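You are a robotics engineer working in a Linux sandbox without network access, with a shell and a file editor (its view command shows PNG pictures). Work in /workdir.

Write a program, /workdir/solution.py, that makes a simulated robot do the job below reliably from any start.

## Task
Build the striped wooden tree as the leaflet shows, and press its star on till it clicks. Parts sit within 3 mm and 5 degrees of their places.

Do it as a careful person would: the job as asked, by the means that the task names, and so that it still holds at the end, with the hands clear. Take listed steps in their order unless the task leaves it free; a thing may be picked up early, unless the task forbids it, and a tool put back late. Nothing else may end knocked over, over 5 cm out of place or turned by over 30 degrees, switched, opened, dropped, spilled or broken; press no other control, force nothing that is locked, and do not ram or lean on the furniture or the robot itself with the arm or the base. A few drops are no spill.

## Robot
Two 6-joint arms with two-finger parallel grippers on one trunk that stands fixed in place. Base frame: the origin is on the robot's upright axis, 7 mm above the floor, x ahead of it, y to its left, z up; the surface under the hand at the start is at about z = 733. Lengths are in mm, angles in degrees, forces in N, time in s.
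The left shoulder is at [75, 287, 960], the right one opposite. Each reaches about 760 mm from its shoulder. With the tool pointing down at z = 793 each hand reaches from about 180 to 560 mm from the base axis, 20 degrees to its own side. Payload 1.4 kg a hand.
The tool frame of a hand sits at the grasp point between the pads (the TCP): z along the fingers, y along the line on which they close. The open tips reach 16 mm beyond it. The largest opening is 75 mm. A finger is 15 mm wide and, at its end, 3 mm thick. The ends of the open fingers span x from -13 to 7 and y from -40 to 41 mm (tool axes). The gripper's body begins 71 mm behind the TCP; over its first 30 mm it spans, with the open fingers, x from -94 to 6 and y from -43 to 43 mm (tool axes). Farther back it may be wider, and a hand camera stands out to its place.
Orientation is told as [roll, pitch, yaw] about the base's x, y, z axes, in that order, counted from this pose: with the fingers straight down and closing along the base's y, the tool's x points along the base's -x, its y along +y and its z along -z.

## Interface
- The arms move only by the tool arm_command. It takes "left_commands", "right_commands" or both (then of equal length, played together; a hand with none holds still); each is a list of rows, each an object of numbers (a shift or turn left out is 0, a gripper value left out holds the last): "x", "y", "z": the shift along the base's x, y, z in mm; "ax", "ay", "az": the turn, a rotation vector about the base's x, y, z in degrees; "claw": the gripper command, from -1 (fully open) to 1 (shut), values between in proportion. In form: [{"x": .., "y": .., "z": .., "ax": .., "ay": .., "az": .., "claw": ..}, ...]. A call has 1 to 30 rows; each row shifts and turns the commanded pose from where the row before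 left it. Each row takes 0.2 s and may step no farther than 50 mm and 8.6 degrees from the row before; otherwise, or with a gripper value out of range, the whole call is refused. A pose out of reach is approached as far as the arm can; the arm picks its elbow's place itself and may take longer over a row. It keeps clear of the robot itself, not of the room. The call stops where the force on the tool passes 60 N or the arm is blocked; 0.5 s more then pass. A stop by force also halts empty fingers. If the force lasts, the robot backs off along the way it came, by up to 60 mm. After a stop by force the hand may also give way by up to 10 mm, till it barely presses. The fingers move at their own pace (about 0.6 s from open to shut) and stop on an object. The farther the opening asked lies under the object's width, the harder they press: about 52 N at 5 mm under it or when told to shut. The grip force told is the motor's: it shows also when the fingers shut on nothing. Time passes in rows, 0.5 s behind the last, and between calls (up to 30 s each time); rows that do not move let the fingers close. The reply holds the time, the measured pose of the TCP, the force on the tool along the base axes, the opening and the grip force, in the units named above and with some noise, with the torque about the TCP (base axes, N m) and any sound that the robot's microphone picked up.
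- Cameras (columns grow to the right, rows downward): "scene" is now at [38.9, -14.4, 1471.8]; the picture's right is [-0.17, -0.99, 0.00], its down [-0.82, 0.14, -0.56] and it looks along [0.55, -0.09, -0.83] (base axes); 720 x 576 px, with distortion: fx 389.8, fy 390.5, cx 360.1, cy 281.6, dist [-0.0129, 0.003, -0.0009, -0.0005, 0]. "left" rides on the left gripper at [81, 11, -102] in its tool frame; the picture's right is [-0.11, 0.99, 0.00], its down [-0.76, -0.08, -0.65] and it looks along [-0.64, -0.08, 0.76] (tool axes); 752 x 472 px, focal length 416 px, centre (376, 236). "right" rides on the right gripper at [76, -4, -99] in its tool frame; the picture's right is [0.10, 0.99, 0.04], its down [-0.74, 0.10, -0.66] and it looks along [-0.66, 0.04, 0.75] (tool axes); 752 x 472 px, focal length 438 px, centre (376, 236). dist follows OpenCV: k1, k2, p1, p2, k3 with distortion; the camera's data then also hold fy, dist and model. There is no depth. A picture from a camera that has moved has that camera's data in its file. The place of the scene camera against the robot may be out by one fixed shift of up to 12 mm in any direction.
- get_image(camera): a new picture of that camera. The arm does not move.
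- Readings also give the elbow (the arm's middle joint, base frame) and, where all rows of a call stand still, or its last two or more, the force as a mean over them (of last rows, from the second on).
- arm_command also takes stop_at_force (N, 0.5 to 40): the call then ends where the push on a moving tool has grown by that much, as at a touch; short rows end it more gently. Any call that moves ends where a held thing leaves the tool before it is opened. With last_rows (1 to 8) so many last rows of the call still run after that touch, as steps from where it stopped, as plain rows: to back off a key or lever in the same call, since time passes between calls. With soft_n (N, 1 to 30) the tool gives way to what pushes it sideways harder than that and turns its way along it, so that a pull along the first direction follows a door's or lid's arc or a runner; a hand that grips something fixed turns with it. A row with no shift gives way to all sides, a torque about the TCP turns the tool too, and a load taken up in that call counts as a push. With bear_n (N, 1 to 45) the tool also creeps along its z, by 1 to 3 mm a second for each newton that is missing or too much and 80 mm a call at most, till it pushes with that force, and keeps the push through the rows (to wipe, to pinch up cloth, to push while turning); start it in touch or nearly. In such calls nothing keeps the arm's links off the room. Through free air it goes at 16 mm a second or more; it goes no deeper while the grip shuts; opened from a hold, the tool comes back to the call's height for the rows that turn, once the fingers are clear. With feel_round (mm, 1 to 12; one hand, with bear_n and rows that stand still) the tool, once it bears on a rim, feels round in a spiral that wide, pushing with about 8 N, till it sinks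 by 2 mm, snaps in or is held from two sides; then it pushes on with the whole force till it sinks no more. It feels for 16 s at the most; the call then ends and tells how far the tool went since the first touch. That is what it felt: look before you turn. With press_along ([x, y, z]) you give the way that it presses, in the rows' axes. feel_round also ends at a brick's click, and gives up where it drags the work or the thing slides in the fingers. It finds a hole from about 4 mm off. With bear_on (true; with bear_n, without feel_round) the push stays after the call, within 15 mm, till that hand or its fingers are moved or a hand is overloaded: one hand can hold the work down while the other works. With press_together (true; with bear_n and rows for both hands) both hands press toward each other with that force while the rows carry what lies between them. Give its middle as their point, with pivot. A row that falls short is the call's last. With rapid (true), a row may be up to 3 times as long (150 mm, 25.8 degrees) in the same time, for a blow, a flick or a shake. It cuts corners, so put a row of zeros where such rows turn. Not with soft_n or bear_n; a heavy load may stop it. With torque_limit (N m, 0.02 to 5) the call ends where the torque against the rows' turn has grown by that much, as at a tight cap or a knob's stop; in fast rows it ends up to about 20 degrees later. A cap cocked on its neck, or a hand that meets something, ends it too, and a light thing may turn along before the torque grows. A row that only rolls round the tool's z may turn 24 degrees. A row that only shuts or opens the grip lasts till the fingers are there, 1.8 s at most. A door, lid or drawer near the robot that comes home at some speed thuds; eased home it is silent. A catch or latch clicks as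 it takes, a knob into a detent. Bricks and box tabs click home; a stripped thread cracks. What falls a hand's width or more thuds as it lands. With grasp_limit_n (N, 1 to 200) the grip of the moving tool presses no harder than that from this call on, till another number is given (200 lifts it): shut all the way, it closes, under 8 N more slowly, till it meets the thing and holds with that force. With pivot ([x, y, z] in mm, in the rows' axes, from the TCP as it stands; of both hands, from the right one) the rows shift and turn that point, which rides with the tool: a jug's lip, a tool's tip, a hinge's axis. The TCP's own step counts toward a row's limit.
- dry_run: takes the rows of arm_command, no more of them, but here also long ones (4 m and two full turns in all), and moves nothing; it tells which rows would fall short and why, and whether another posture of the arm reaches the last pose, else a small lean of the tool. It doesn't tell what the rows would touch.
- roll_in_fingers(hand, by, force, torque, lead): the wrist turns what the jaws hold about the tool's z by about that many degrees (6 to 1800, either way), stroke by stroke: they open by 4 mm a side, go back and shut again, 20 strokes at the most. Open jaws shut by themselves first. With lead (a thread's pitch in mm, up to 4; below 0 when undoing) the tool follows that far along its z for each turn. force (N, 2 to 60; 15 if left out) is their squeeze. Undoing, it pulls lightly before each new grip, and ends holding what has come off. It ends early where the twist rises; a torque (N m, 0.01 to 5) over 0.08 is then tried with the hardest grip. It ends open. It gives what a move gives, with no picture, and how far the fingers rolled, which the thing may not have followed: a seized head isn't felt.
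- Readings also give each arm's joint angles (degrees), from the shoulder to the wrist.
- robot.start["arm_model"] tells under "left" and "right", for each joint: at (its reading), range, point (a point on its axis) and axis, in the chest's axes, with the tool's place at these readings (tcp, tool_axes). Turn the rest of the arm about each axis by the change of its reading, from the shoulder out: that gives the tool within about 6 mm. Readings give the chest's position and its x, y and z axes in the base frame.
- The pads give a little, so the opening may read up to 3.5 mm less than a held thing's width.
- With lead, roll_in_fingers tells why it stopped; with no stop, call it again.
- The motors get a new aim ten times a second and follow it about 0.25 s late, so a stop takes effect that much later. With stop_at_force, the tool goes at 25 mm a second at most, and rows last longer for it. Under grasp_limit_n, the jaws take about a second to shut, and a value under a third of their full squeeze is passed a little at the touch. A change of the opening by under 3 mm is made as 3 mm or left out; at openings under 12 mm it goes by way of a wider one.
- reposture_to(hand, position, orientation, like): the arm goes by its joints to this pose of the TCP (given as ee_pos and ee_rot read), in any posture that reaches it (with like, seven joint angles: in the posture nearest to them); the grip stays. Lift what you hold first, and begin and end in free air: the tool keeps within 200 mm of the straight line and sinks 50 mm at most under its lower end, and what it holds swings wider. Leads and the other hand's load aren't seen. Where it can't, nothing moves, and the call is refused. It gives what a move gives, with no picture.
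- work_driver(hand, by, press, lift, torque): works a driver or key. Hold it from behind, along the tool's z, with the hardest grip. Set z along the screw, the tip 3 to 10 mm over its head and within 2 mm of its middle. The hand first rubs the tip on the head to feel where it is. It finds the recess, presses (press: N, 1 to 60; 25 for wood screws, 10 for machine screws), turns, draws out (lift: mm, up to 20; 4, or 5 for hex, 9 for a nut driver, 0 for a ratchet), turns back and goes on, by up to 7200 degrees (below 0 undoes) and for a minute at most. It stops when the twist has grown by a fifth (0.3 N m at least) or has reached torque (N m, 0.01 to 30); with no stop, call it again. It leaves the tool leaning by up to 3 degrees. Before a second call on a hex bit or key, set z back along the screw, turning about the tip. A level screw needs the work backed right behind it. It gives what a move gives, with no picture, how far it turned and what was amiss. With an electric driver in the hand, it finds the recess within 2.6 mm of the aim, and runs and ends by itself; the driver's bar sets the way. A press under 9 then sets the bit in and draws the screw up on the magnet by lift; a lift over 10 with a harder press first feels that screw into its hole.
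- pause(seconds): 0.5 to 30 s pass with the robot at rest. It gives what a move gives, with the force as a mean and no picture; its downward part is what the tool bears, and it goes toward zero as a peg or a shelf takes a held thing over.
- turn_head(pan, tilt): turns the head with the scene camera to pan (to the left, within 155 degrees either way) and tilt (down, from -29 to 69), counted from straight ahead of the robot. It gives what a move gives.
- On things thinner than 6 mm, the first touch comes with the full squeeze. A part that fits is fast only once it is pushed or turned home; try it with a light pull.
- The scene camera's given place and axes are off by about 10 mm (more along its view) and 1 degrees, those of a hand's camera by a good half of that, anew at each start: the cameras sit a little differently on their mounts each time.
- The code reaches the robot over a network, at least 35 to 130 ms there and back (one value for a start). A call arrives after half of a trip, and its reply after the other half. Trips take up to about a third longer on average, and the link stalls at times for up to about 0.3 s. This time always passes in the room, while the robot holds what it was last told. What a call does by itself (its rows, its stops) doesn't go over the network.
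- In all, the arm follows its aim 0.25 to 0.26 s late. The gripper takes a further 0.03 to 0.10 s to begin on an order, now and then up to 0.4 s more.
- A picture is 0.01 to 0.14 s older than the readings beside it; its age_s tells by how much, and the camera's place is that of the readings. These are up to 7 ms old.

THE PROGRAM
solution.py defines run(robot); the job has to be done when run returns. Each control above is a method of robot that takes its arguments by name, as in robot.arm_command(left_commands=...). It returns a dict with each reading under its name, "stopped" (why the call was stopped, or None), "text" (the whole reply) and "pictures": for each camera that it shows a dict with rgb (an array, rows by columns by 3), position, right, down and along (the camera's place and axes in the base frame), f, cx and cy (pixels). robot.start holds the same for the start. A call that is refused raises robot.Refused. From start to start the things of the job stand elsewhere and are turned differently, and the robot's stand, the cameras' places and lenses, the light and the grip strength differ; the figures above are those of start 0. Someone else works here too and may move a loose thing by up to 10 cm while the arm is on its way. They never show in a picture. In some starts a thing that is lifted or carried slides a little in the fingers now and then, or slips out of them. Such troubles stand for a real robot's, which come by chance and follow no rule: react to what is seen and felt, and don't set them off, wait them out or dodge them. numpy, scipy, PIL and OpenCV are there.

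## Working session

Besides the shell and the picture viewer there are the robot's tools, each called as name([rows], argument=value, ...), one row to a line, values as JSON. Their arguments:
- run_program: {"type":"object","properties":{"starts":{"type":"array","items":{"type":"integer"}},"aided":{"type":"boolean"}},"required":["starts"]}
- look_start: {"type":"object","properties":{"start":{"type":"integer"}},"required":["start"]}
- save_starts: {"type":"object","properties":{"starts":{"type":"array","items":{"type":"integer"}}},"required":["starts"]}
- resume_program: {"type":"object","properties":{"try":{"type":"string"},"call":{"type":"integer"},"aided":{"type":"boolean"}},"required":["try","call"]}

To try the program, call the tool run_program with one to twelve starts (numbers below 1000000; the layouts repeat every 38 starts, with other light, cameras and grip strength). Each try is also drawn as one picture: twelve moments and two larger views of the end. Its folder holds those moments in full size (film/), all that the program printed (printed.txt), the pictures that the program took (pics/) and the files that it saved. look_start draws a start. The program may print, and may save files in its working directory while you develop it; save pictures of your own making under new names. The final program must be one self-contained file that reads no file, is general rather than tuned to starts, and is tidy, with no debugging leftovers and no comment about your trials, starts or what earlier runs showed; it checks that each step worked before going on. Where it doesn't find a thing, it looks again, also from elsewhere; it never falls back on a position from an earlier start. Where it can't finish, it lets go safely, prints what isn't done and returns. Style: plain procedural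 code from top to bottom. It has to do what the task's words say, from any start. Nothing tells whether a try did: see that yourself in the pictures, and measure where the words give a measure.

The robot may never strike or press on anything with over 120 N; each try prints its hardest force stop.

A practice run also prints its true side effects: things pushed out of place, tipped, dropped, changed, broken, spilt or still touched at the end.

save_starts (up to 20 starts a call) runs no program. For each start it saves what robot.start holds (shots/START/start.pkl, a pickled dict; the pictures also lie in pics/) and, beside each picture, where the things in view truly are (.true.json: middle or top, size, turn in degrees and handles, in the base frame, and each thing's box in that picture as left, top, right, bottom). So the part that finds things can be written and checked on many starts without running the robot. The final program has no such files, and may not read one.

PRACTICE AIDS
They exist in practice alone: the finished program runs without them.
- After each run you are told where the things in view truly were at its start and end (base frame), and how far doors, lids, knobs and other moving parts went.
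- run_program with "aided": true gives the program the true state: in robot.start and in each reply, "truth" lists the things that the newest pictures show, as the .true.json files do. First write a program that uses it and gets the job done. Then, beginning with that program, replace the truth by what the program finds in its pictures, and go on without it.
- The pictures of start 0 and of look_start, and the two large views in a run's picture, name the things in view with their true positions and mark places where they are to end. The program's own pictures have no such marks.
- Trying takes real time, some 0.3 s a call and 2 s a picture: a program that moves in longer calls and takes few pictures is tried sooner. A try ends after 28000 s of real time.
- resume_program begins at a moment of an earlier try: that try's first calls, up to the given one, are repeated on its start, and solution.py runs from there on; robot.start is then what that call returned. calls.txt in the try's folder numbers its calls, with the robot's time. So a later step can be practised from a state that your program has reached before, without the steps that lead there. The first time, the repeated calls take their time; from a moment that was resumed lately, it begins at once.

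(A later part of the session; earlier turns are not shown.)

```bash
cd /workdir && cat src/a_geom.py src/b_shapes.py src/c_arm.py src/d_filter.py
```

```text
"""Builds the striped wooden tree: trunk, eight slats from the longest up, then the star.

Lengths are in mm, angles in degrees. A pose is a 4 x 4 matrix in the base frame.
A part's own frame has x along its length, z along its hole, and its origin under the hole.
One Kalman filter holds the poses of all parts and the errors of the arms and cameras;
every picture corrects it through the parts' edges.
"""
import contextlib
import copy
import itertools
from types import SimpleNamespace

import cv2
import numpy as np
from scipy.linalg import eigvalsh
from scipy.sparse.csgraph import dijkstra
from scipy.spatial import ConvexHull
from scipy.spatial.transform import Rotation


# ---------------------------------------------------------------- poses

X, Y, Z = 0, 1, 2


def length(vector):
    return np.linalg.norm(vector, axis=-1)


def unit(vector):
    return vector / np.maximum(length(vector), 1e-9)[..., None]


def ramp(value, zero, one):
    return np.clip((value - zero) / (one - zero), 0, 1)


def grid(*ranges):
    """All combinations of the given values, one to a row."""
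    return np.array(list(itertools.product(*ranges)), float)


def pose(place=(0, 0, 0), axes=np.eye(3)):
    result = np.eye(4)
    result[:3, :3], result[:3, 3] = axes, place
    return result


def shift(x=0.0, y=0.0, z=0.0):
    place = np.stack(np.broadcast_arrays(x, y, z), -1)
    result = np.zeros(place.shape[:-1] + (4, 4)) + np.eye(4)
    result[..., :3, 3] = place
    return result


def spin(axis, degrees):
    angle, i, j = np.radians(degrees), (axis + 1) % 3, (axis + 2) % 3
    result = np.zeros(np.shape(angle) + (4, 4)) + np.eye(4)
    result[..., i, i] = result[..., j, j] = np.cos(angle)
    result[..., j, i], result[..., i, j] = np.sin(angle), -np.sin(angle)
    return result


def inverse(frame):
    return np.linalg.inv(frame)


def carried(frame, points):
    """Rows of points given in a frame (or in each of many), told in the frame's parent."""
    return points @ np.swapaxes(frame[..., :3, :3], -1, -2) + frame[..., None, :3, 3]


def turn_of(frame):
    return Rotation.from_matrix(frame[..., :3, :3]).as_rotvec(degrees=True)


def nudged(frame, step):
    """The pose shifted by step[:3] and turned by step[3:6], both in its own axes."""
    return frame @ pose(step[:3], cv2.Rodrigues(np.radians(step[3:6]))[0])


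def step_between(first, second):
    between = inverse(first) @ second
    return np.r_[between[:3, 3], turn_of(between)]


def way_between(first, second):
    """Shift and turn from one pose to another, along the base's axes."""
    return np.r_[second[:3, 3] - first[:3, 3], turn_of(second @ inverse(first))]


def twists(frame):
    """Turns small steps in a frame's own axes into steps about the base's origin."""
    result = np.zeros((6, 6))
    result[:3, :3] = result[3:, 3:] = frame[:3, :3]
    result[:3, 3:] = np.radians(np.cross(frame[:3, 3], frame[:3, :3].T).T)
    return result


def yaw_of(frame):
    return np.degrees(np.arctan2(frame[..., 1, 0], frame[..., 0, 0]))


def tilt_of(frame):
    return np.degrees(np.arccos(np.clip(frame[..., 2, 2], -1, 1)))


# ---------------------------------------------------------------- the kit, at scale 1

SLATS = ["green", "red", "teal", "orange", "cream", "purple", "blue", "pink"]
ORDER = ["trunk"] + SLATS + ["star"]
PARTS = ["foot"] + ORDER
WIDTH, SLAT_HEIGHT, TRUNK_HEIGHT, PLATE_HEIGHT, POST_TOP = 23.45, 17.3, 25.2, 21.5, 201.8
STAR_MIDDLE, STAR_THICKNESS, STAR_WAIST, STAR_GAP = 37.7, 12.9, 31.0, 2.5
WOOD_WEIGHT = 8e-6  # N for each cubic mm
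BOARD_HALF = np.array([151.0, 390.0])

# Hue, how far it may differ from kit to kit, and saturation, all against the board's grey.
COLOURS = {"foot": (24, 24, 0.45), "trunk": (19, 24, 0.42), "green": (127, 32, 0.38), "red": (2, 28, 1.05),
           "teal": (183, 20, 0.62), "orange": (28, 23, 1.1), "cream": (32, 32, 0.17), "purple": (276, 24, 0.49),
           "blue": (222, 20, 0.66), "pink": (334, 22, 0.64), "star": (49, 15, 1.05)}


def ring(long, wide, z):
    return np.array([[1, -1, 0], [1, 1, 0], [-1, 1, 0], [-1, -1, 0]]) * [long / 2, wide / 2, 0] + [0, 0, z]


def loft(rings):
    """Edges (two ends, two face normals) of a body through rings that run anticlockwise about its axis."""
    axis = unit(rings[-1].mean(0) - rings[0].mean(0))
    count = len(rings[0])
    sides = [unit(np.cross(np.roll(a, -1, 0) - a, b - a)) for a, b in zip(rings, rings[1:])]
    layers = [np.tile(-axis, (count, 1))] + sides + [np.tile(axis, (count, 1))]
    edges = []
    for k, points in enumerate(rings):
        for i in range(count):
            edges.append([points[i], points[(i + 1) % count], layers[k][i], layers[k + 1][i]])
            if k < len(sides):
                edges.append([points[i], rings[k + 1][i], sides[k][i - 1], sides[k][i]])
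    return edges


def shape_of(edges, rounding, bodies):
    corners = np.vstack(bodies)
    return SimpleNamespace(
        edges=np.array(edges), rounding=np.broadcast_to(rounding, len(edges)), bodies=bodies,
        planes=[np.unique(ConvexHull(body).equations.round(5), axis=0) for body in bodies],
        corners=corners, size=np.ptp(corners, axis=0),
        weight=WOOD_WEIGHT * sum(ConvexHull(body).volume for body in bodies))


def block_shape(bottom, top, height):
    rings = [ring(bottom, WIDTH, 0), ring(top, WIDTH, height)]
    edges = loft(rings)
    for z, normal in ((0, (0, 0, -1)), (height, (0, 0, 1))):
        hole = ring(14.3, 7.4, z)
        edges += [[a, b, normal, normal] for a, b in zip(hole, np.roll(hole, -1, 0))]
    return shape_of(edges, 0.5, [np.vstack(rings)])


def foot_shape():
    plate = [ring(127.3, 88, 0), ring(127.3, 88, PLATE_HEIGHT)]
    post = [ring(13.5, 6.6, PLATE_HEIGHT), ring(13.5, 6.6, POST_TOP - 2.5), ring(9.5, 2.2, POST_TOP)]
    return shape_of(loft(plate) + loft(post), [2.2] * 12 + [0.4] * 20, [np.vstack(plate), np.vstack(post)])


def star_shape():
    angle, radius = np.radians(36 * np.arange(10)), np.tile([27.9, 12.9], 5)
    faces = [np.c_[radius * np.sin(angle), np.full(10, y), STAR_MIDDLE + radius * np.cos(angle)]
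             for y in (-STAR_THICKNESS / 2, STAR_THICKNESS / 2)]
    socket = [ring(20.8, 15.2, 0), ring(20.8, 15.2, 15.1)]
    neck = [ring(12, 12, 15.1), ring(12, 12, STAR_MIDDLE)]
    rays = [np.vstack([np.vstack([face[[i - 1, i, i + 1]], face.mean(0)]) for face in faces])
            for i in range(0, 10, 2)]
    edges = [edge for edge in loft(faces) if not any(abs(x) < 1 and z < STAR_MIDDLE for x, _, z in edge[:2])]
    return shape_of(edges + loft(socket), 0.4, rays + [np.vstack(socket), np.vstack(neck)])


SHAPES = {"foot": foot_shape(), "trunk": block_shape(33.2, 33.2, TRUNK_HEIGHT), "star": star_shape()}
SHAPES.update({name: block_shape(168 - 17.6 * i, 150.4 - 17.6 * i, SLAT_HEIGHT) for i, name in enumerate(SLATS)})


# ---------------------------------------------------------------- the arms' geometry

HANDS = ["left", "right"]
OTHER = {"left": "right", "right": "left"}
SHOULDER = {"left": np.array([60.0, 300, 960]), "right": np.array([60.0, -300, 960])}
# For each joint: its place on the link before, its axis, its sense and its reading when unturned.
CHAIN = [((0, 0, 0), Z, 1, 0), ((20, 0, 0), Y, 1, 0), ((0, 0, 264), Y, 1, 90),
         ((245, 0, 60), Y, 1, 90), ((0, 0, -74), X, -1, 90), ((0, 0, 0), Z, -1, 0)]
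WRIST = np.array([-44, 0, -166.3])
DOWN = pose(axes=np.diag([-1.0, 1, -1]))
LOWEST, HIGHEST = np.array([-148, -88, 28, -88, 2, -118]), np.array([148, 118, 175, 88, 178, 118])
STIFFNESS = np.array([80, 80, 80, 10, 10, 10])  # N m for each radian
PLATFORM = grid((-150, 150), (-420, 420), (798, 848))
MAST = grid((-150, 45), (-55, 55), (848, 1550))
ARM_BASE = grid((-50, 65), (-80, 80), (-112, 20))
WIDEST = 75.0
# Sections of a finger, from its root to its tip: z, least x, greatest x and thickness, in tool axes.
FINGER = np.array([[-71, -94, 6, 25], [-52, -90, 6, 25], [-34, -49, 6, 16.5],
                   [-12.5, -30, 6, 7.5], [9, -11, 6, 3.7], [15.5, -6, 6, 2.5]])


def links(hand, joints):
    """The frames of the six joints and of the tool, for one posture or for many."""
    frames = [shift(*SHOULDER[hand])]
    for i, (place, axis, sense, zero) in enumerate(CHAIN):
        frames.append(frames[-1] @ pose(place) @ spin(axis, sense * (joints[..., i] - zero)))
    return frames[1:] + [frames[-1] @ pose(WRIST) @ DOWN]


def joint_twists(frames):
    return np.array([sense * twists(frame)[:, 3 + axis] for frame, (_, axis, sense, _) in zip(frames, CHAIN)]).T


def joints_for(hand, tool):
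    """The posture for a tool pose (or for many); out of reach, the elbow comes out beyond its limit."""
    wrist = tool[..., :3, 3] + tool[..., :3, :3] @ WRIST - SHOULDER[hand]
    swing = np.degrees(np.arctan2(wrist[..., Y], wrist[..., X]))
    axes = spin(Z, -swing) @ tool @ DOWN
    pitch = np.arctan2(axes[..., 0, 2], axes[..., 2, 2])
    lean = np.arcsin(np.clip(axes[..., 1, 2], -1, 1))
    roll = np.arctan2(axes[..., 1, 0], axes[..., 1, 1])
    out, up = length(wrist[..., :2]) + 74 * np.sin(pitch) - 20, wrist[..., Z] + 74 * np.cos(pitch)
    upper, lower = 264, np.hypot(245, 60)
    bend = np.arccos(np.clip((out ** 2 + up ** 2 - upper ** 2 - lower ** 2) / (2 * upper * lower), -1, 1))
    shoulder = np.arctan2(out, up) - np.arctan2(lower * np.sin(bend), upper + lower * np.cos(bend))
    elbow = bend + np.arctan2(60, 245)
    return np.degrees(np.stack(
        [np.radians(swing), shoulder, elbow, pitch - shoulder - elbow + np.pi, np.pi / 2 + lean, -roll], -1))


def joint_room(joints):
    return np.minimum(joints - LOWEST, HIGHEST - joints).min(-1)


def row_of_balls(first, last, radius, count):
    return np.c_[np.linspace(first, last, count), np.full(count, radius)]


# Balls (x, y, z, radius) that cover the arm, each set with the number of the frame that carries it.
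LINK_BALLS = [(1, row_of_balls((0, 0, 44), (0, 0, 264), 46, 6)),
              (2, row_of_balls((50, 0, 55), (245, 0, 60), 40, 6)),
              (3, row_of_balls((62, 0, -72), (0, 0, -65), 44, 3)),
              (6, row_of_balls((-44, 0, -160), (-44, 0, -110), 36, 3))]
CAMERA_BALLS = row_of_balls((87, -7, -110), (87, 7, -110), 20, 2)
ROUGH_HAND = np.array([[-20, 0, -25, 50], [-44, -25, -75, 60], [-44, 25, -75, 60], [25, 0, -112, 25],
                       [78, 0, -105, 38]], float)


def link_balls(frames, on_tool):
    """Middles and radii of the balls on an arm's links, and of further ones on its tool."""
    sets = LINK_BALLS + [(6, on_tool)]
    return (np.concatenate([carried(frames[i], balls[:, :3]) for i, balls in sets], -2),
            np.concatenate([balls[:, 3] for _, balls in sets]))


def hand_balls(opening):
    """Small balls that cover the fingers, the gripper's body and the camera, in tool axes."""
    balls = []
    for z in np.linspace(14.5, -60, 11):
        low, high, thick = (np.interp(z, FINGER[:, 0], FINGER[:, i]) for i in (1, 2, 3))
        ys = opening / 2 + np.array([1, thick - 1])
        balls.append(grid(np.linspace(low + 1, high - 1, int((high - low) / 14) + 2), np.r_[ys, -ys], [z], [1]))
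    balls.append(grid(np.linspace(-85, -3, 8), np.linspace(-33, 33, 7), [-72], [9]))
    balls.append(grid(np.linspace(-80, -8, 4), np.linspace(-30, 30, 3), [-84], [17]))
    return np.vstack(balls + [row_of_balls((-10, 0, -115), (88, 0, -111), 8, 8), CAMERA_BALLS])


def hand_bodies(opening):
    """Convex pieces of the fingers and of the gripper's body, in tool axes."""
    bodies = [grid((-94, 6), (-43, 43), (-101, -71)), grid((-10, 6), (-opening / 2, 36 - opening / 2), (-71, -64))]
    for side in (-1, 1):
        sections = [grid((low, high), (side * opening / 2, side * (opening / 2 + thick)), [z])
                    for z, low, high, thick in FINGER]
        bodies += [np.vstack(pair) for pair in zip(sections, sections[1:])]
    return bodies


# ---------------------------------------------------------------- what is known, and how well

SCALE, LEVEL = 0, 1
PLAY = np.array([0.1, 0.12, 0.15, 0.25, 0.25, 0.25])


def read_pose(reply, hand):
    axes = Rotation.from_euler("xyz", reply[hand + "_ee_rot"], degrees=True).as_matrix()
    return pose(reply[hand + "_ee_pos"], axes) @ DOWN


def given_pose(shot):
    left, _, right = np.linalg.svd(np.c_[shot["right"], shot["down"], shot["along"]])
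    return pose(shot["position"], left @ right)


def new_world(robot):
    """The filter's state: the kit's scale (in percent), the board's level, the arms, cameras and parts."""
    world = SimpleNamespace(robot=robot, reply=robot.start, scale=1.0, level=745.0, board=None, peg=None,
                            head=np.eye(4), arms={}, nodes={}, greys={}, colours=dict(COLOURS),
                            missing=set(PARTS), doubted=set(), offered=None, offers=0, calibrated=False, stand=None,
                            clicked=False, setbacks=0, body_margin=BODY_MARGIN, dice=np.random.default_rng(0))
    spread = [3.0, 10.0]

    def slots(values):
        spread.extend(values)
        return np.arange(len(spread) - 6, len(spread))

    world.nodes["scene camera"] = SimpleNamespace(parent="head", pose=np.eye(4), at=slots([10, 10, 14, 1, 1, 1]))
    for hand in HANDS:
        tool = read_pose(robot.start, hand)
        bracket = inverse(tool) @ given_pose(robot.start["pictures"][hand])
        world.arms[hand] = SimpleNamespace(
            joints=joints_for(hand, tool), aim=tool, bracket=bracket, opening=robot.start[hand + "_grip_width"],
            error=np.zeros(6), error_at=slots([0.6, 0.6, 0.9, 2.5, 2.5, 2.5]), play=np.zeros(6), play_at=slots(PLAY),
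            drag=DRAG.copy(), stickiness=np.ones((2, 6)), finger_fits=0, adrift=False)
        world.nodes[hand + " camera"] = SimpleNamespace(parent=hand, pose=bracket, at=slots([4, 4, 8, 0.5, 0.5, 0.5]))
        world.nodes[hand + " stand"] = SimpleNamespace(parent=None, pose=np.eye(4), at=slots([12, 12, 8] + [0.02] * 3))
    for name in PARTS:
        world.nodes[name] = SimpleNamespace(parent=None, pose=None, at=slots([1] * 6))
    world.cov = np.diag(np.square(spread))
    for hand in HANDS:
        near_reading = np.diag([1 / 7.0 ** 2] * 3 + [0] * 4)
        absorb(world, None, hand, SimpleNamespace(frame=where(world, hand), scale=1, curvature=near_reading, gradient=0))
    return world


def located(world, name):
    """The pose of a hand, camera or part, and how it shifts and turns with each entry of the state."""
    if name in HANDS:
        arm = world.arms[name]
        frames, slope = true_links(world, name, arm.joints), located(world, name + " stand")[1]
        slope[:, arm.error_at] = slope[:, arm.play_at] = joint_twists(frames)
        return frames[-1], slope
    if name in world.nodes:
        node = world.nodes[name]
        frame, slope = located(world, node.parent)
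        slope[:, node.at] = twists(frame @ node.pose)
        return frame @ node.pose, slope
    return (world.head if name == "head" else np.eye(4)), np.zeros((6, len(world.cov)))


def true_links(world, hand, joints):
    """Where an arm's links truly are at these joint readings."""
    arm = world.arms[hand]
    return [world.nodes[hand + " stand"].pose @ frame for frame in links(hand, joints + arm.error + arm.play)]


def readings_for(world, hand, tool):
    """The joint readings at which the tool truly has this pose."""
    arm = world.arms[hand]
    return joints_for(hand, inverse(world.nodes[hand + " stand"].pose) @ tool) - arm.error - arm.play


def where(world, name):
    return located(world, name)[0]


def seen_from(world, viewer, name):
    """The pose of one thing in the frame of another, and its slope in the thing's own axes."""
    (base, base_slope), (frame, slope) = located(world, viewer), located(world, name)
    return inverse(base) @ frame, twists(inverse(frame)) @ (slope - base_slope)


def known_parts(world):
    return [name for name in PARTS if world.nodes[name].pose is not None]


def riders(world, parent):
    return [name for name in known_parts(world) if world.nodes[name].parent == parent]


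def correct(world, change):
    world.scale *= 1 + change[SCALE] / 100
    world.level += change[LEVEL]
    for arm in world.arms.values():
        arm.error, arm.play = arm.error + change[arm.error_at], arm.play + change[arm.play_at]
    for node in world.nodes.values():
        if node.pose is not None:
            node.pose = nudged(node.pose, change[node.at])


def absorb(world, viewer, name, fit):
    """Takes in a measured pose and scale, given with the curvature and gradient of their cost."""
    total = np.zeros(len(world.cov))
    for _ in range(3):
        frame, slope = seen_from(world, viewer, name)
        slope = np.vstack([slope, np.eye(len(total))[SCALE]])
        gap = np.r_[step_between(frame, fit.frame), 100 * (fit.scale / world.scale - 1)] + slope @ total
        gain = world.cov @ slope.T @ inverse(np.eye(7) + fit.curvature @ slope @ world.cov @ slope.T)
        change = gain @ (fit.curvature @ gap - fit.gradient) - total
        correct(world, change)
        total += change
    world.cov = world.cov - gain @ fit.curvature @ slope @ world.cov
    world.cov = (world.cov + world.cov.T) / 2


def restate(world, at, slope):
    """Replaces some entries of the state by a linear function of the whole."""
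    change = np.eye(len(world.cov))
    change[at] = slope
    world.cov = change @ world.cov @ change.T


def loosen(world, name, spread, axes=np.eye(4)):
    """Adds doubt about a part's pose: three shifts and three turns along the given axes."""
    own = np.kron(np.eye(2), where(world, name)[:3, :3].T @ axes[:3, :3]) * spread
    at = world.nodes[name].at
    world.cov[np.ix_(at, at)] += own @ own.T


def hand_over(world, name, parent):
    """Lets a part ride on a hand, or on nothing, from where it is now."""
    node = world.nodes[name]
    frame, slope = seen_from(world, parent, name)
    node.parent, node.pose = parent, frame
    restate(world, node.at, slope)


def assume(world, name, parent, frame, spread):
    """Forgets a part's pose and takes a new one; without a parent, its height goes with the board's."""
    node = world.nodes[name]
    node.parent, node.pose = parent, frame
    slope = np.zeros((6, len(world.cov)))
    if parent is None:
        slope[:3, LEVEL] = frame[Z, :3]
    elif parent == "foot":
        slope[Z, SCALE] = frame[Z, 3] / 100
    restate(world, node.at, slope)
    loosen(world, name, spread, where(world, parent))


def note_joints(world, hand, joints):
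    """Takes new joint readings; the farther the arm went, the less is known of its play."""
    arm = world.arms[hand]
    kept = np.exp(-length(joints - arm.joints) / 40)
    arm.joints, arm.play = joints, arm.play * kept
    world.cov[arm.play_at] *= kept
    world.cov[:, arm.play_at] *= kept
    world.cov[arm.play_at, arm.play_at] += (1 - kept ** 2) * PLAY ** 2
    world.cov[arm.error_at, arm.error_at] += (1 - kept ** 2) * (PLAY / 8) ** 2
```

```bash
cd /workdir && cat src/f_plan.py src/f_qgrasp.py
```

```text
# ---------------------------------------------------------------- keeping clear

HOVER, POISE, DIP = 30.0, 7.0, 10.0
BODY_MARGIN = 18
STAR_PUSHES = (18, 25, 32, 39, 46, 52, 57)
MOST_OFFERS, MOST_SETBACKS, MOST_STEPS = 3, 16, 36
REST = {"left": np.array([42.0, -12, 105, 77, 90, 0]), "right": np.array([-42.0, -12, 105, 77, 90, 0])}


class Setback(Exception):
    """A step did not work; the hands are freed, the table is looked over, and the step begins again."""


def box_round(frame, corners):
    return frame @ pose((corners.min(0) + corners.max(0)) / 2), np.ptp(corners, axis=0) / 2


def part_boxes(world, name):
    shape = SHAPES[name]
    return [box_round(where(world, name), body * world.scale)
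            for body in (shape.bodies if name == "foot" else [shape.corners])]


def room_boxes(world, table_top):
    """The table, the robot's platform, the leaflet, and whatever lies beyond the board's ends."""
    deep, wide = BOARD_HALF * world.scale
    board = world.board @ shift(z=world.level)
    return [box_round(board, grid((-900, 900), (-1200, 1200), (-300, table_top))), box_round(np.eye(4), PLATFORM),
            box_round(board @ shift(deep + 45) @ spin(Y, 20), grid((0, 300), (-350, 350), (0, 290))),
            box_round(board, grid((-80, 400), (wide + 70, wide + 400), (0, 100))),
            box_round(board, grid((-80, 400), (-wide - 70, -wide - 400), (0, 100)))]


def box_gaps(points, box):
    beyond = abs(carried(inverse(box[0]), points)) - box[1]
    return length(np.maximum(beyond, 0)) + np.minimum(beyond.max(-1), 0)


def part_points(world, name):
    """Points along the edges of a part and of what rides on it, in its own frame."""
    points = [np.linspace(a, b, int(length(b - a) / 14) + 2) * world.scale for a, b in SHAPES[name].edges[:, :2]]
    points += [carried(world.nodes[rider].pose, part_points(world, rider)) for rider in riders(world, name)]
    return np.unique(np.vstack(points).round(1), axis=0)


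def least_gaps(frames, on_tool, boxes, overhang, first=0):
    """For each posture, the least gap between boxes and an arm's balls, counted from the given one on."""
    rough, radii = link_balls(frames, ROUGH_HAND)
    result = np.full(len(rough), 60.0)
    for box in boxes:
        near = (box_gaps(rough, box) - radii)[:, first:].min(1) < result + overhang
        if near.any():
            middles, sizes = link_balls([frame[near] for frame in frames], on_tool)
            result[near] = np.minimum(result[near], (box_gaps(middles, box) - sizes)[:, first:].min(1))
    return result


def clearance(world, hand, postures, opening, ignored=(), laden=False, both_arms=True):
    """For each posture, how near the arm (if laden, with what it holds) comes to anything."""
    held = riders(world, hand)
    bare = hand_balls(opening)
    load = [np.pad(carried(world.nodes[name].pose, part_points(world, name)), ((0, 0), (0, 1)))
            for name in held if laden]
    ignored = [*ignored, *held, *(rider for name in held for rider in riders(world, name))]
    boxes = room_boxes(world, -8 if "table" in ignored else 0)
    boxes += [box for name in known_parts(world) if name not in ignored for box in part_boxes(world, name)]
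    gaps = [least_gaps(true_links(world, hand, postures), np.vstack([bare, CAMERA_BALLS + [0, 0, 0, 8], *load]),
                       boxes, 200 if load else 25)]
    # The robot keeps clear of itself by its readings, and with a margin.
    frames = links(hand, postures)
    body = [box_round(np.eye(4), corners) for corners in (PLATFORM, MAST, SHOULDER[hand] + ARM_BASE)]
    gaps.append(least_gaps(frames, bare, body, 25, 4) - world.body_margin)
    if both_arms:
        middles, radii = link_balls(frames, ROUGH_HAND)
        others = link_balls(links(OTHER[hand], world.arms[OTHER[hand]].joints), ROUGH_HAND)[0]
        gaps.append((length(middles[:, :, None] - others) - radii[:, None] - radii).min((1, 2)) - 10)
    return np.min(gaps, 0)


def strides(postures, others):
    """Roughly how far the hand travels between postures."""
    return length((postures - others) * [7, 7, 6, 4, 3, 2])


def stations_for(world, hand, ends):
    """The two ends of a way, and postures by which the arm may get clear of them."""
    stations = [ends]
    for end, tool in zip(ends, true_links(world, hand, ends)[-1]):
        ways = grid((0, 50, -50, -130), (0, 50, 110, 185, 215, 260))[1:]
        for back in (unit(tool[:2, 3] - SHOULDER[hand][:2]), -unit(tool[:2, X])):
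            stations.append(readings_for(world, hand, shift(*np.outer(back, ways[:, 0]), ways[:, 1]) @ tool))
        stations += [[[end[0], *high, roll] for roll in (0, end[5])] for high in ((-12, 90, 75, 90), (-30, 100, 65, 90))]
        stations.append(end + np.pad(grid((-8, 8), (-10, -25)), ((0, 0), (0, 4))))
    return np.vstack(stations)


def clear_way(world, hand, stations, gaps, margin):
    """The shortest way by stations from the first to the second that keeps a margin between its ends; or None."""
    usable = np.r_[True, True, (gaps[2:] > margin / 2) & (joint_room(stations[2:]) > 3)]
    stations, checked = stations[usable], set()
    costs = strides(stations[:, None], stations) + 60
    if riders(world, hand):  # carry low and over the board
        places = carried(inverse(world.board), true_links(world, hand, stations)[-1][:, :3, 3])
        costs += 3 * length(np.maximum(abs(places) - [*BOARD_HALF - 40, places[:2, Z].max()], 0))
    while True:
        total, before = dijkstra(costs, indices=1, return_predecessors=True)
        if np.isinf(total[0]):
            return None
        path = [0]
        while path[-1] != 1:
            path.append(before[path[-1]])
        for i, j in [leg for leg in zip(path, path[1:]) if leg not in checked]:
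            postures = np.linspace(stations[i], stations[j], int(costs[i, j] / min(18, 2 * margin)))
            wanted = (np.minimum(gaps[:2], 0.6 * gaps[:2]) - 1 + 0.08 * strides(postures[:, None], stations[:2])).min(1)
            if (clearance(world, hand, postures, world.arms[hand].opening, laden=True) < np.minimum(wanted, margin)).any():
                costs[i, j] = costs[j, i] = np.inf
                break
            checked.add((i, j))
        else:
            return stations[path[1:]]


def route(world, hand, goal):
    """Postures that lead from where the arm is to the goal, as well clear of everything as may be."""
    stations = stations_for(world, hand, np.array([world.arms[hand].joints, goal]))
    gaps = clearance(world, hand, stations, world.arms[hand].opening, laden=True)
    if gaps[1] < -5 or joint_room(goal) < 0:
        raise Setback(f"the {hand} arm has no room where it is to go")
    for margin in (25, 12, 4):
        way = clear_way(world, hand, stations, gaps, margin)
        if way is not None:
            return way
    raise Setback(f"the {hand} arm has no clear way")


def viewpoint(world, hand, target, heading, tilt, distance, through=25.0, freedom=180):
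    """A posture from which the hand's camera sees the target past its fingers, about as wished."""
    lens = world.nodes[hand + " camera"].pose[:3, 3]
    turn, lean, zoom = grid(range(-180, 180, 12), (-25, -15, -7, 0, 7, 15, 25), (0.85, 1, 1.2, 1.4, 1.7)).T
    seen = lens + np.outer(distance * zoom, unit(np.array([0, 0, through]) - lens))
    postures = readings_for(
        world, hand, pose(target) @ spin(Z, heading + turn) @ spin(Y, -tilt - lean) @ DOWN @ shift(*-seen.T))
    costs = abs(turn) / 30 + abs(lean) / 10 + abs(zoom - 1) * 5 + cramp(world, hand, postures, WIDEST, 15, 40)
    costs += np.maximum(abs(turn) - freedom, 0) / 3
    if not np.isfinite(costs.min()):
        raise Setback(f"the {hand} hand finds no place to look from")
    return postures[costs.argmin()]


def cramp(world, hand, postures, opening, least, ample, **options):
    """A cost for postures near their joints' limits or near things; infinite where they won't do."""
    room = joint_room(postures)
    costs = np.full(len(postures), np.inf)
    if (room > 4).any():
        gaps = clearance(world, hand, postures[room > 4], opening, **options)
        costs[room > 4] = np.where(gaps > least, 3 * ramp(gaps, ample, least) ** 2, np.inf)
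    costs += world.dice.uniform(0, min(world.setbacks, 3), len(costs))  # after a setback, try it another way
    return costs + ramp(room, 12, 4) + 3 * ramp(postures[:, 2], 65, 32) ** 2


# ---------------------------------------------------------------- choosing grasps and places

# Turns and leans by which the hand may meet a part askew, the mildest first.
ASKEW = [grid([0], [0]), grid((-18, 18), [0]), grid((-35, 35), [0]), grid((-20, 0, 20), (-12, 12)),
         grid((-45, -25, 0, 25, 45), (-20, 20))]
HOPELESS = 60


def upright(world, name):
    return tilt_of(where(world, name)) < 35


def loose_parts(world):
    return [name for name in ORDER if name in riders(world, None)]


def next_part(world):
    return next((name for name in ORDER if name not in riders(world, "foot")), None)


def grasps_for(world, name, turn=0, lean=0):
    """Poses of the tool in a part's frame, with the pads at two of the faces that stand upright."""
    top = where(world, name)[Z, :3]
    top = np.sign(top) * (abs(top) == abs(top).max())
    along = np.eye(3)[Z if top[X] or (name == "star" and top[Y]) else X]
    axes = np.c_[along, np.cross(top, along), top]
    long, _, high = abs(SHAPES[name].size @ axes) * world.scale
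    resting = pose((0, 0, SHAPES[name].size[Z] * world.scale / 2), axes) @ shift(z=-high / 2)
    sides, tilts = (0, 180), (-28, -20, -10, 0, 10, 20, 28, 35, 41, 46)
    if name == "foot":
        sides, spots, tilts, height = (0, 90, 180, 270), [0], (0, 15, 30, 45, 60), high - 20
    elif name == "star" and top[Z]:
        spots, height = [0], STAR_MIDDLE * world.scale - 2
    elif name == "star":  # lying flat, it is taken in the notches under its arms
        spots, tilts, height = [-7], (10, 20, 25, 30, 35, 41), 10.5
    elif name == "trunk":
        sides, spots, tilts, height = (0, 90, 180, 270), (-10, 0, 10), tilts + (50, 53), high - 4
    else:
        spots = np.linspace(-1, 1, 5) * max(long / 2 - 20 - abs(turn) / 3, 4)
        height = 12.5 if top[Z] > 0 else high - 1.5
    side, spot, tilt = grid(sides, spots, tilts).T
    spot = spot * np.where(side % 180, 0.5, np.cos(np.radians(side)))
    return (resting @ spin(Z, side) @ shift(spot, 0, height + abs(lean) / 5) @ spin(Z, turn) @ spin(X, lean)
            @ spin(Y, -tilt) @ DOWN @ shift(z=-8))


def grip_width(world, name, grasp):
    """How wide a part is between the pads."""
    size = {"foot": [13.5, 6.6, 0], "star": [STAR_WAIST, STAR_THICKNESS, 0]}.get(name, SHAPES[name].size)
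    return np.take(size, abs(grasp[..., :3, Y]).argmax(-1)) * world.scale


def clear_opening(world, name, grasps, gap):
    """The opening at which the fingers can leave a part; held by its waist, the star's arms are in their way."""
    by_the_waist = name == "star" and (abs(grasps[..., X, Y]) > 0.7).any()
    return WIDEST if by_the_waist else grip_width(world, name, grasps).max() + gap


def seat_of(world, name):
    """The height at which a part sits on the foot."""
    stack = sum(SHAPES[lower].size[Z] for lower in ORDER[:ORDER.index(name)])
    return world.scale * (PLATE_HEIGHT + stack + STAR_GAP * (name == "star"))


def lowest_hold(world, hand, name, grasps):
    """How far down the post a part can be led before the post's top would meet the hand."""
    balls = hand_balls(WIDEST)
    middles, radii = carried(grasps, balls[:, :3]), balls[:, 3]
    over = (abs(middles[..., X]) < 12 + radii) & (abs(middles[..., Y]) < 9 + radii)
    roof = np.where(over, middles[..., Z] - radii, np.inf).min(-1)
    return np.maximum(seat_of(world, name), POST_TOP * world.scale - roof + 3)


def softness(hand, postures):
    """How far the tool's command has to lead for each newton with which it pushes down."""
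    pushing = postures + lead_for(hand, postures, (0, 0, 0), (0, 0, -1))
    return length((links(hand, pushing)[-1] - links(hand, postures)[-1])[:, :3, 3])


def threading(world, hand, name, grasps):
    """For each way round and each grasp, the cost of leading the part down the post, and of pressing the star."""
    low = lowest_hold(world, hand, name, grasps)
    costs = np.tile(((low - seat_of(world, name)) / 25) ** 1.5, (2, 1))
    for way, height in itertools.product((0, 1), (POST_TOP * world.scale + HOVER, low)):
        postures = readings_for(world, hand, where(world, "foot") @ shift(z=height) @ spin(Z, 180 * way) @ grasps)
        costs[way] += cramp(world, hand, postures, 45, 2, 8, ignored=["foot", name] + riders(world, "foot"), both_arms=False)
        if name == "star":
            costs[way] += 0.6 * np.maximum(softness(hand, postures) - 4.5, 0)
    return np.where((grasps[:, Z, Z] < -0.4) & (abs(grasps[:, Z, Y]) < 0.1), costs, np.inf)


def backed_off(tool, distance=65):
    """Where the tool waits over a grasp."""
    return shift(*np.moveaxis(distance * unit([0, 0, 2] - tool[..., :3, Z]), -1, 0)) @ tool


def reaching(world, hand, name, tools, opening):
    """For each tool pose at a part, the cost of coming down to it with open fingers; only their tips may graze."""
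    balls = hand_balls(opening)
    heights = carried(tools, balls[:, :3])[..., Z] - balls[:, 3] - world.level
    costs = np.where(heights[:, balls[:, Z] < -20].min(1) > 6, 0, np.inf)
    for distance, least, ample, share in ((0, 3, 14, 1), (32, 3, 14, 0.1), (65, 6, 20, 1)):
        usable = np.isfinite(costs)
        postures = readings_for(world, hand, backed_off(tools[usable], distance))
        costs[usable] += share * cramp(world, hand, postures, opening, least, ample, both_arms=False,
                                       ignored=[name, "table"])
    return costs


def swings_free(world, name, approaches, grasps):
    """Whether a part that is met askew touches nothing as the closing fingers turn it square."""
    frame, steps = where(world, name), [step_between(np.eye(4), swing) for swing in approaches @ inverse(grasps)]
    return np.all([free_room(world, name, np.array([nudged(frame, share * step) for step in steps]))[0] > 4
                   for share in (0.4, 0.8, 1.15)], 0)


def best_grasp(world, name, onward, askew=ASKEW):
    """The best way to take a part, given the cost of what each hand is to do with each grasp; or None."""
    grasps = grasps_for(world, name)
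    after = {hand: onward(hand, grasps) for hand in HANDS}
    for level, slants in enumerate(askew):
        plans = []
        for hand, (turn, lean) in itertools.product(HANDS, slants):
            usable = np.flatnonzero(np.isfinite(after[hand]))
            if len(usable):
                approaches = grasps_for(world, name, turn, lean)[usable]
                openings = np.minimum(grip_width(world, name, grasps[usable]) + 20 + abs(turn) / 2, WIDEST)
                costs = reaching(world, hand, name, where(world, name) @ approaches, openings.max())
                costs += after[hand][usable] + 3 * level
                if level and np.isfinite(costs).any():
                    costs[~swings_free(world, name, approaches, grasps[usable])] = np.inf
                i = costs.argmin()
                plans.append(SimpleNamespace(name=name, hand=hand, grasp=approaches[i], opening=openings[i],
                                             width=grip_width(world, name, grasps[usable[i]]), cost=costs[i]))
        if any(np.isfinite(plan.cost) for plan in plans):
            return min(plans, key=lambda plan: plan.cost)
    return None


def direct_grasp(world, name):
    """A way to take a part so that it can go straight onto the post."""
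    return best_grasp(world, name, lambda hand, grasps: threading(world, hand, name, grasps).min(0), ASKEW[:1])


def effort(world, name):
    """How hard it is to get a part from where it lies onto the post."""
    plan = direct_grasp(world, name) or best_grasp(world, name, lambda _, grasps: np.where(grasps[:, Z, Z] < -0.55, 15, 40))
    return plan.cost if plan else HOPELESS


def free_room(world, name, places):
    """For each place of a part, how far it would lie from the other things and from the board's rim."""
    points = part_points(world, name)
    points = points[points[:, Z] < 70]
    rim = (BOARD_HALF * world.scale - abs(carried(inverse(world.board) @ places, points)[..., :2])).min((1, 2))
    if name == "foot":
        points = np.vstack([points, part_points(world, SLATS[0]) + [0, 0, seat_of(world, SLATS[0])]])
    boxes = [box for other in known_parts(world) if other not in [name] + riders(world, name)
             for box in part_boxes(world, other)]
    if world.peg is not None:
        boxes.append(box_round(world.board @ world.peg, grid((-24, 24), (-24, 24), (0, 10))))
    gaps = [box_gaps(carried(places, points), box).min(1) for box in boxes]
    return np.min(gaps + [np.full(len(places), 200)], 0), rim


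def free_places(world, name):
    """Different free places on the board for a part, the likeliest first; the foot's suit both hands."""
    if name == "foot":
        x, y, yaw = grid(range(300, 531, 10), range(-120, 121, 10), range(-36, 37, 12)).T
        reach = np.hypot(x - SHOULDER["left"][X], abs(y) + SHOULDER["left"][Y])
        costs = np.maximum(reach - 440, 0) / 30 + ramp(x, 360, 300) + abs(yaw) / 20
    else:
        x, y, side, yaw = grid(range(270, 581, 20), range(-460, 461, 20), (-1, 1), (-30, 0, 30)).T
        away = np.c_[x - SHOULDER["left"][X], y - side * SHOULDER["left"][Y]]
        costs = abs(length(away) - 410) / 60 + abs(yaw) / 40 + length(np.c_[x, y] - where(world, name)[:2, 3]) / 200
        yaw = yaw + np.degrees(np.arctan2(away[:, Y], away[:, X]))
    places = shift(x, y, world.level) @ spin(Z, yaw)
    gaps, rim = free_room(world, name, places)
    costs = np.where((gaps > 9) & (rim > 5), costs + 4 * ramp(gaps, 55, 9) ** 2, np.inf)
    chosen = []
    while len(chosen) < 14 and np.isfinite(costs.min()):
        i = costs.argmin()
        chosen.append(i)
        costs[np.hypot(np.hypot(x - x[i], y - y[i]), yaw - yaw[i]) < (40 if name == "foot" else 70)] = np.inf
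    return places[chosen]


def effort_after(world, name, place):
    """The effort that a part at this place leaves: for the foot that of the whole tree, else of the next steps."""
    future = copy.copy(world)
    future.nodes = copy.deepcopy(world.nodes)
    future.nodes[name].parent, future.nodes[name].pose = None, place
    if name != "foot":
        return sum(effort(future, part) for part in loose_parts(future) if part in (name, next_part(world)))
    total = 0
    for part in ORDER:
        total += effort(future, part) if part in loose_parts(future) else 0
        future.nodes[part].parent, future.nodes[part].pose = "foot", shift(z=seat_of(world, part))
    return total


def places_for(world, name):
    """Places for a part, each with its cost."""
    places = free_places(world, name)
    costs = np.arange(len(places)) / 3
    if name == "star":  # it may also be laid flat, with its top toward the robot
        flat = places @ shift(z=-world.level) @ spin(Z, -90) @ lying(world, name, spin(X, 90))
        roomy = free_room(world, name, flat)[0] > 9
        places, costs = np.vstack([places, flat[roomy]]), np.r_[costs, costs[roomy] + 10]
    return places, costs + [effort_after(world, name, place) for place in places]


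def slants_for(name, grasps):
    """The slants at which a part may be let go, each with its cost for each grasp.

    A block that can't be set upright is let go on an edge, so that it tips over one face further."""
    if name in SLATS:
        needed = np.select([grasps[:, Z, Z] > 0.6, abs(grasps[:, Z, Y]) > 0.7], [113, 36], 0)
        return [(spin(X, roll), np.where(needed == abs(roll), 6 * abs(grasps[:, X, Z]) * (needed > 0), np.inf))
                for roll in {*needed, *-needed}]
    on_edge = {"trunk": [*spin(X, [31, -31, 149, -149]), *spin(Y, [41, -41, 139, -139])],
               "star": spin(X, [6, -6]), "foot": []}[name]
    return [(np.eye(4), np.zeros(len(grasps)))] + [(slant, np.full(len(grasps), 5.0)) for slant in on_edge]


def setting_down(world, hand, name, grasps, places, costs):
    """For each grasp, the least cost of setting a part down and the part's pose then."""
    poses, totals = [], []
    for (place, cost), way, (slant, extra) in itertools.product(zip(places, costs), (0, 180), slants_for(name, grasps)):
        poses.append(place @ spin(Z, way) @ shift(z=-world.level) @ lying(world, name, slant))
        tools = poses[-1] @ grasps
        totals.append(np.where(tools[:, Z, Z] < -0.25, cost + extra, np.inf))
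        usable = np.isfinite(totals[-1])
        if usable.any():
            opening = clear_opening(world, name, grasps[usable], 6 if tilt_of(slant) else 14)
            totals[-1][usable] += reaching(world, hand, name, tools[usable], opening)
    if not poses:
        raise Setback(f"there is no free place for the {name} part")
    return np.min(totals, 0), np.array(poses)[np.argmin(totals, 0)]


def moving_grasp(world, name, places):
    """A way to take a part so that it can be set down at one of the places."""
    return best_grasp(world, name, lambda hand, grasps: setting_down(world, hand, name, grasps, *places)[0])
```

```bash
cd /workdir && cat src/g_move.py dev/hook.py dev/replay.py
```

```text
# ---------------------------------------------------------------- moving soft arms

# How far each joint trails its command while it slides, and how far a short push must lead to move it at all:
# the first row for falling angles, the second for rising ones. Both are learnt further on the way.
DRAG = np.array([[-0.4, -1.2, -1.0, -1.0, -1.0, -0.9], [0.4, 0.7, 0.6, 1.0, 1.0, 0.9]])
STICK = np.array([[-0.4, -1.6, -1.3, -1.0, -0.8, -0.6], [0.4, 1.3, 1.0, 1.0, 0.8, 0.6]])
PUSH_YIELD = np.array([0.55, 0.8, 0.8, 0.75, 0.75, 0.75])
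JOINTS = np.arange(6)


def take_in(world, reply):
    world.reply = reply
    world.clicked |= world.offered == "star" and any(sound in str(reply.get("heard")) for sound in ("snap", "click"))
    for hand, arm in world.arms.items():
        note_joints(world, hand, joints_for(hand, read_pose(reply, hand)))
        arm.opening = reply[hand + "_grip_width"]


def lead_for(hand, postures, point, force):
    """How far the joints' commands must lead so that a point on the tool pushes with a force (N, base axes)."""
    frames = links(hand, postures)
    place = (frames[-1] @ pose(point))[..., :3, 3]
    torques = [sense * (np.cross(frame[..., :3, axis], place - frame[..., :3, 3]) * force).sum(-1)
               for frame, (_, axis, sense, _) in zip(frames, CHAIN)]
    return np.degrees(np.stack(torques, -1) / 1000 / STIFFNESS)


def regain_aim(world, hand):
    """After a row fell short, the commanded pose is known only roughly; this sets it to the measured one."""
    arm, reply = world.arms[hand], world.reply
    with contextlib.suppress(world.robot.Refused):
        take_in(world, world.robot.reposture_to(hand=hand, position=reply[hand + "_ee_pos"],
                                                orientation=reply[hand + "_ee_rot"], like=reply[hand + "_joint angles"]))
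        arm.aim, arm.adrift = read_pose(reply, hand), False


def off_platform(world, hand, tools):
    """Commanded poses, shifted ahead where their lead would bring them too near the robot's platform."""
    balls = hand_balls(world.arms[hand].opening)
    gaps = box_gaps(carried(tools, balls[:, :3]), box_round(np.eye(4), PLATFORM)) - balls[:, 3]
    return shift(np.maximum(world.body_margin - 1 - gaps.min(1), 0)) @ tools


def send(world, hand, aims, opening=None):
    """Commands one posture to a row, bearing the weight of what is held. A call that ends early is a setback."""
    arm, aims, rows = world.arms[hand], np.array(aims), []
    if arm.adrift:
        regain_aim(world, hand)
    for name in [part for held in riders(world, hand) for part in [held] + riders(world, held)]:
        aims = aims + lead_for(hand, aims, seen_from(world, hand, name)[0][:3, 3], [0, 0, SHAPES[name].weight])
    for tool in off_platform(world, hand, links(hand, aims)[-1]):
        way, arm.aim = way_between(arm.aim, tool), tool
        count = int(max(length(way[:3]) / 48, length(way[3:]) / 8.3)) + 1
        rows += [dict(zip(("x", "y", "z", "ax", "ay", "az"), (way / count).tolist())) for _ in range(count)]
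    if opening is not None:
        rows[0]["claw"] = float(np.clip(1 - 2 * opening / WIDEST, -1, 1))
    for first in range(0, len(rows), 30):
        take_in(world, world.robot.arm_command(**{hand + "_commands": rows[first:first + 30]}))
        if world.reply["stopped"]:
            for each in HANDS:
                world.arms[each].aim = read_pose(world.reply, each)
            raise Setback(world.reply["stopped"].split(";")[0])
        if "out of reach" in world.reply["text"]:
            arm.aim, arm.adrift = read_pose(world.reply, hand), True
            world.body_margin += 3
            raise Setback(f"the {hand} arm fell short")


def slack(arm):
    """The command at which no joint is pulled either way."""
    return arm.joints + DRAG.mean(0)


def set_fingers(world, hand, opening):
    send(world, hand, [slack(world.arms[hand])] * 4, opening)


def glide(world, hand, postures, stride):
    """Moves through postures with a soft start and stop, leading each joint by its friction."""
    arm = world.arms[hand]
    postures = np.vstack([arm.joints, postures])
    gone = np.r_[0, np.cumsum(strides(postures[1:], postures[:-1]))]
    shares = (1 - np.cos(np.linspace(0, np.pi, int(gone[-1] / stride + gone[-1] ** 0.5 / 6) + 3))) / 2
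    path = np.array([np.interp(shares * gone[-1], gone, angles) for angles in postures.T]).T
    ahead = path[np.minimum(np.arange(len(path) - 1) + 2, len(path) - 1)] - path[np.maximum(np.arange(len(path) - 1) - 1, 0)]
    rising = (ahead > 0).astype(int)
    moving = ramp(abs(ahead), 0.02, 0.15)
    aims = path[1:] + moving * arm.drag[rising, JOINTS] + (1 - moving) * DRAG.mean(0)
    send(world, hand, np.vstack([aims, aims[-1]]))
    arm.drag[rising[-1], JOINTS] += 0.2 * np.clip(path[-1] - arm.joints, -0.6, 0.6) * (abs(path[-1] - path[0]) > 3)


def go(world, hand, goal, opening=None):
    """Brings an arm to a posture by a clear way."""
    if opening is not None and abs(world.arms[hand].opening - opening) > 3:
        set_fingers(world, hand, opening)
    if strides(world.arms[hand].joints, goal) > 15:
        for station in route(world, hand, goal):
            glide(world, hand, station, 35 if riders(world, hand) else 50)


def straight_line(world, hand, start, end):
    step = step_between(start, end)
    return readings_for(world, hand, np.array([nudged(start, step * share) for share in np.linspace(0.1, 1, 10)]))


def slide(world, hand, tool, stride=12, start=None):
    """Moves the tool along a straight line, from where it is unless told otherwise."""
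    postures = straight_line(world, hand, where(world, hand) if start is None else start, tool)
    if joint_room(postures).min() < -1:
        raise Setback(f"the {hand} arm can't reach that far")
    glide(world, hand, postures, stride)


def back_off(world, hand):
    """Lifts the open fingers away from a part, as straight as the joints allow."""
    postures = straight_line(world, hand, where(world, hand), backed_off(where(world, hand), 45))
    glide(world, hand, np.clip(postures, LOWEST + 2, HIGHEST - 2), 12)


def push_joints(world, hand, wanted):
    """Turns joints by small angles with one short push."""
    arm = world.arms[hand]
    before, rising, moving = arm.joints, (wanted > 0).astype(int), abs(wanted) > 0.04
    aim = np.where(moving, before + (STICK * arm.stickiness)[rising, JOINTS] + wanted / PUSH_YIELD, slack(arm))
    send(world, hand, [aim, aim, slack(arm) + wanted + 0.3 * moving * (DRAG - DRAG.mean(0))[rising, JOINTS]])
    if "leant on" in world.reply["text"]:
        raise Setback(f"the {hand} arm touches something")
    short = np.zeros((2, 6))
    short[rising, JOINTS] = moving * np.clip(before + wanted - arm.joints, -0.4, 0.4)
    arm.stickiness = np.clip(arm.stickiness + 0.6 * short / STICK, 0.3, 2.5)


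def settle(world, hand, name, goal, tolerance):
    """Nudges the hand, or the part it holds, to a pose; the two big joints stick, so they are spared if possible."""
    arm, tolerance = world.arms[hand], np.asarray(tolerance)
    stickiness = arm.stickiness
    for _ in range(10):
        frame = where(world, name)
        miss = way_between(frame, goal) / tolerance
        if abs(miss).max() < 1:
            return True
        effect = twists(pose(-frame[:3, 3])) @ joint_twists(true_links(world, hand, arm.joints))
        effect /= tolerance[:, None]
        for used in ([1, 0, 0, 1, 1, 1], [1, 1, 0, 1, 1, 1], [1, 0, 1, 1, 1, 1], [1] * 6):
            wanted = np.linalg.lstsq(np.vstack([effect * used, 0.15 * np.eye(6)]), np.pad(miss, (0, 6)), rcond=None)[0]
            if abs(miss - effect @ wanted).max() < 0.85:
                break
        push_joints(world, hand, np.clip(wanted, -3, 3))
    arm.stickiness = np.minimum(arm.stickiness, stickiness + 0.25)  # something other than friction may be in the way
    return False


# ======== development harness (not part of the final program)
import sys, pickle, traceback, time
np.set_printoptions(precision=1, suppress=True, linewidth=200)
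_W = SimpleNamespace(world=None, depth=0, calls=0, fits={}, views=[], keep=False)
class _Rec:
    def __init__(s, r): s.r = r; s.start = r.start; s.Refused = r.Refused; s.f = open('rec.pkl', 'wb'); s.put('start', {}, r.start)
    def put(s, n, k, v):
        v = dict(v); v['pictures'] = {c: {a: b for a, b in p.items() if a != 'rgb'} for c, p in (v.get('pictures') or {}).items()}
        pickle.dump((n, k, v), s.f); s.f.flush()
    def __getattr__(s, n):
        def f(**k):
            v = getattr(s.r, n)(**k); s.put(n, k, v); _W.calls += 1; return v
        return f
def _say(*a): print('%4d %5.0f' % (_W.calls, _W.world.reply['t']) + ' ' * _W.depth, *a)
def _wrap(name, after=None, enter=True):
    if name not in globals(): return
    f = globals()[name]
    def g(*a, **k):
        if enter: _say(name, *[x for x in a[1:] if isinstance(x, str)])
        _W.depth += 1
        try: r = f(*a, **k)
        finally: _W.depth -= 1
        if after: after(r, *a, **k)
        return r
    globals()[name] = g
def _nw(r, *a): _W.world = r
_wrap('new_world', _nw, False)
def _fp(r, w, v, n, *a): _W.fits[n] = r; _W.view = v
_wrap('fit_part', _fp, False)
def _lk(v, w, c, *a):
    held = [n for h in HANDS for n in riders(w, h) if n != 'foot']
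    rel = ''
    if held and 'foot' in known_parts(w):
        e = way_between(over_post(w, held[0], POST_TOP * w.scale), where(w, held[0]))
        rel = 'inhand %s' % step_between(np.eye(4), inverse(w.nodes[held[0]].pose))[:3] + (' post %s' % e if length(e[:2]) < 30 else '')
    _say('look', c, sum(map(bool, v.seen.values())), ' '.join('%s%s:%.2f/%.0f' % ('' if v.seen.get(n) else '!', n, f.support, f.surprise) for n, f in _W.fits.items() if f and (not v.seen.get(n) or n in held)), rel)
    if _W.keep and _W.keep(_W.calls):
        im = draw(w, v, _W.fits); im = im if c == 'scene' else im[::-1, ::-1].copy()
        cv2.putText(im, '%d %s' % (_W.calls, c), (5, 22), 0, .8, (0, 255, 255), 2); _W.views.append(im)
    _W.fits = {}
_wrap('look', _lk, False)
def _se(r, w, v, n, *a): _W.fits = {}; (_W.calls > 8 or not r) and _say('search', v.camera, n, r, (where(w, n)[:3, 3], round(float(yaw_of(where(w, n)))), round(float(tilt_of(where(w, n))))) if r else '')
_wrap('search', _se, False)
def _st(r, w, h, n, g, t): _say('settled', n, r, way_between(g, where(w, n)))
_wrap('settle', _st, False)
def _sl(r, w, h, g, *a, **k): _say('slid', way_between(g, where(w, h)), 'F', w.reply[h + '_force'])
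_wrap('slide', _sl, False)
def _sf(r, w, h, o, *a): o < 70 and _say('fingers', round(float(o)), w.arms[h].opening, w.reply[h + '_finger_force'])
_wrap('set_fingers', _sf, False)
def _ti(r, w, L):
    ex = [(k, v) for k, v in L.items() if not k.startswith(('left_', 'right_', 'chest', 'head', 'left joints', 'right joints')) and not k.startswith('stopped ') and k not in ('stops so far', 't', 'text', 'truth', 'pictures') and v is not None]
    if ex: _say('>>>', ex)
_wrap('take_in', _ti, False)
for _n in 'calibrate approach put_down move drag make_way thread line_up dip press_home let_go forget scan lead_down inspect_tree wiggle'.split(): _wrap(_n)
def _si(s, m): Exception.__init__(s, m); _say('SETBACK', m)
Setback.__init__ = _si
_run = run
def run(robot):
    out = sys.stdout; sys.stdout = open('out.txt', 'w', buffering=1)
    try: _run(_Rec(robot))
    except Exception: traceback.print_exc(file=sys.stdout)
    sys.stdout = out
    print(open('out.txt').read().splitlines()[-1][:200])
# usage: replay.py run [call numbers to draw...]
exec(open('/workdir/dev/load.py').read())
RUN=glob.glob('/workdir/runs/'+sys.argv[1])[0]
if os.environ.get('NEW'): exec(open('/workdir/dev/hook.py').read())
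else: exec(open(RUN+'/solution.py').read())
def records(run):
    f=open(run+'/rec.pkl','rb');L=[]
    while True:
        try: L.append(pickle.load(f))
        except EOFError: return L
class Done(BaseException): pass
class Fake:
    Refused=type('Refused',(Exception,),{})
    def __init__(s,last): s.L=records(RUN);s.last=last;s.pics=sorted(glob.glob(RUN+'/pics/*.png'),key=lambda p:int(os.path.basename(p).split('_')[0]))[3:];s.start=s.L[0][2]
    def __getattr__(s,n):
        def f(**k):
            if _W.calls>=min(s.last,len(s.L)-1): raise Done
            _W.calls+=1;m,kk,v=s.L[_W.calls]
            if m!=n or set(k)!=set(kk) or k.get('camera')!=kk.get('camera'): print('DIVERGED at',_W.calls,file=sys.stderr);raise Done
            for c,p in v['pictures'].items(): p['rgb']=cv2.imread(s.pics.pop(0))[...,::-1].copy()
            return v
        return f
want=list(map(int,sys.argv[2:]));_W.keep=lambda c:c in want
out=sys.stdout;sys.stdout=open('/workdir/dev/replay.txt','w')
try: _run(Fake(max(want) if want else 1e9))
except (Done,Setback): pass
finally: sys.stdout.close();sys.stdout=out
w=_W.world
if _W.views: sheet(_W.views,min(3,len(_W.views)) if len(_W.views)!=4 else 2,'/workdir/dev/a.png',.8 if len(_W.views) not in(1,2,4) else 1)
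```

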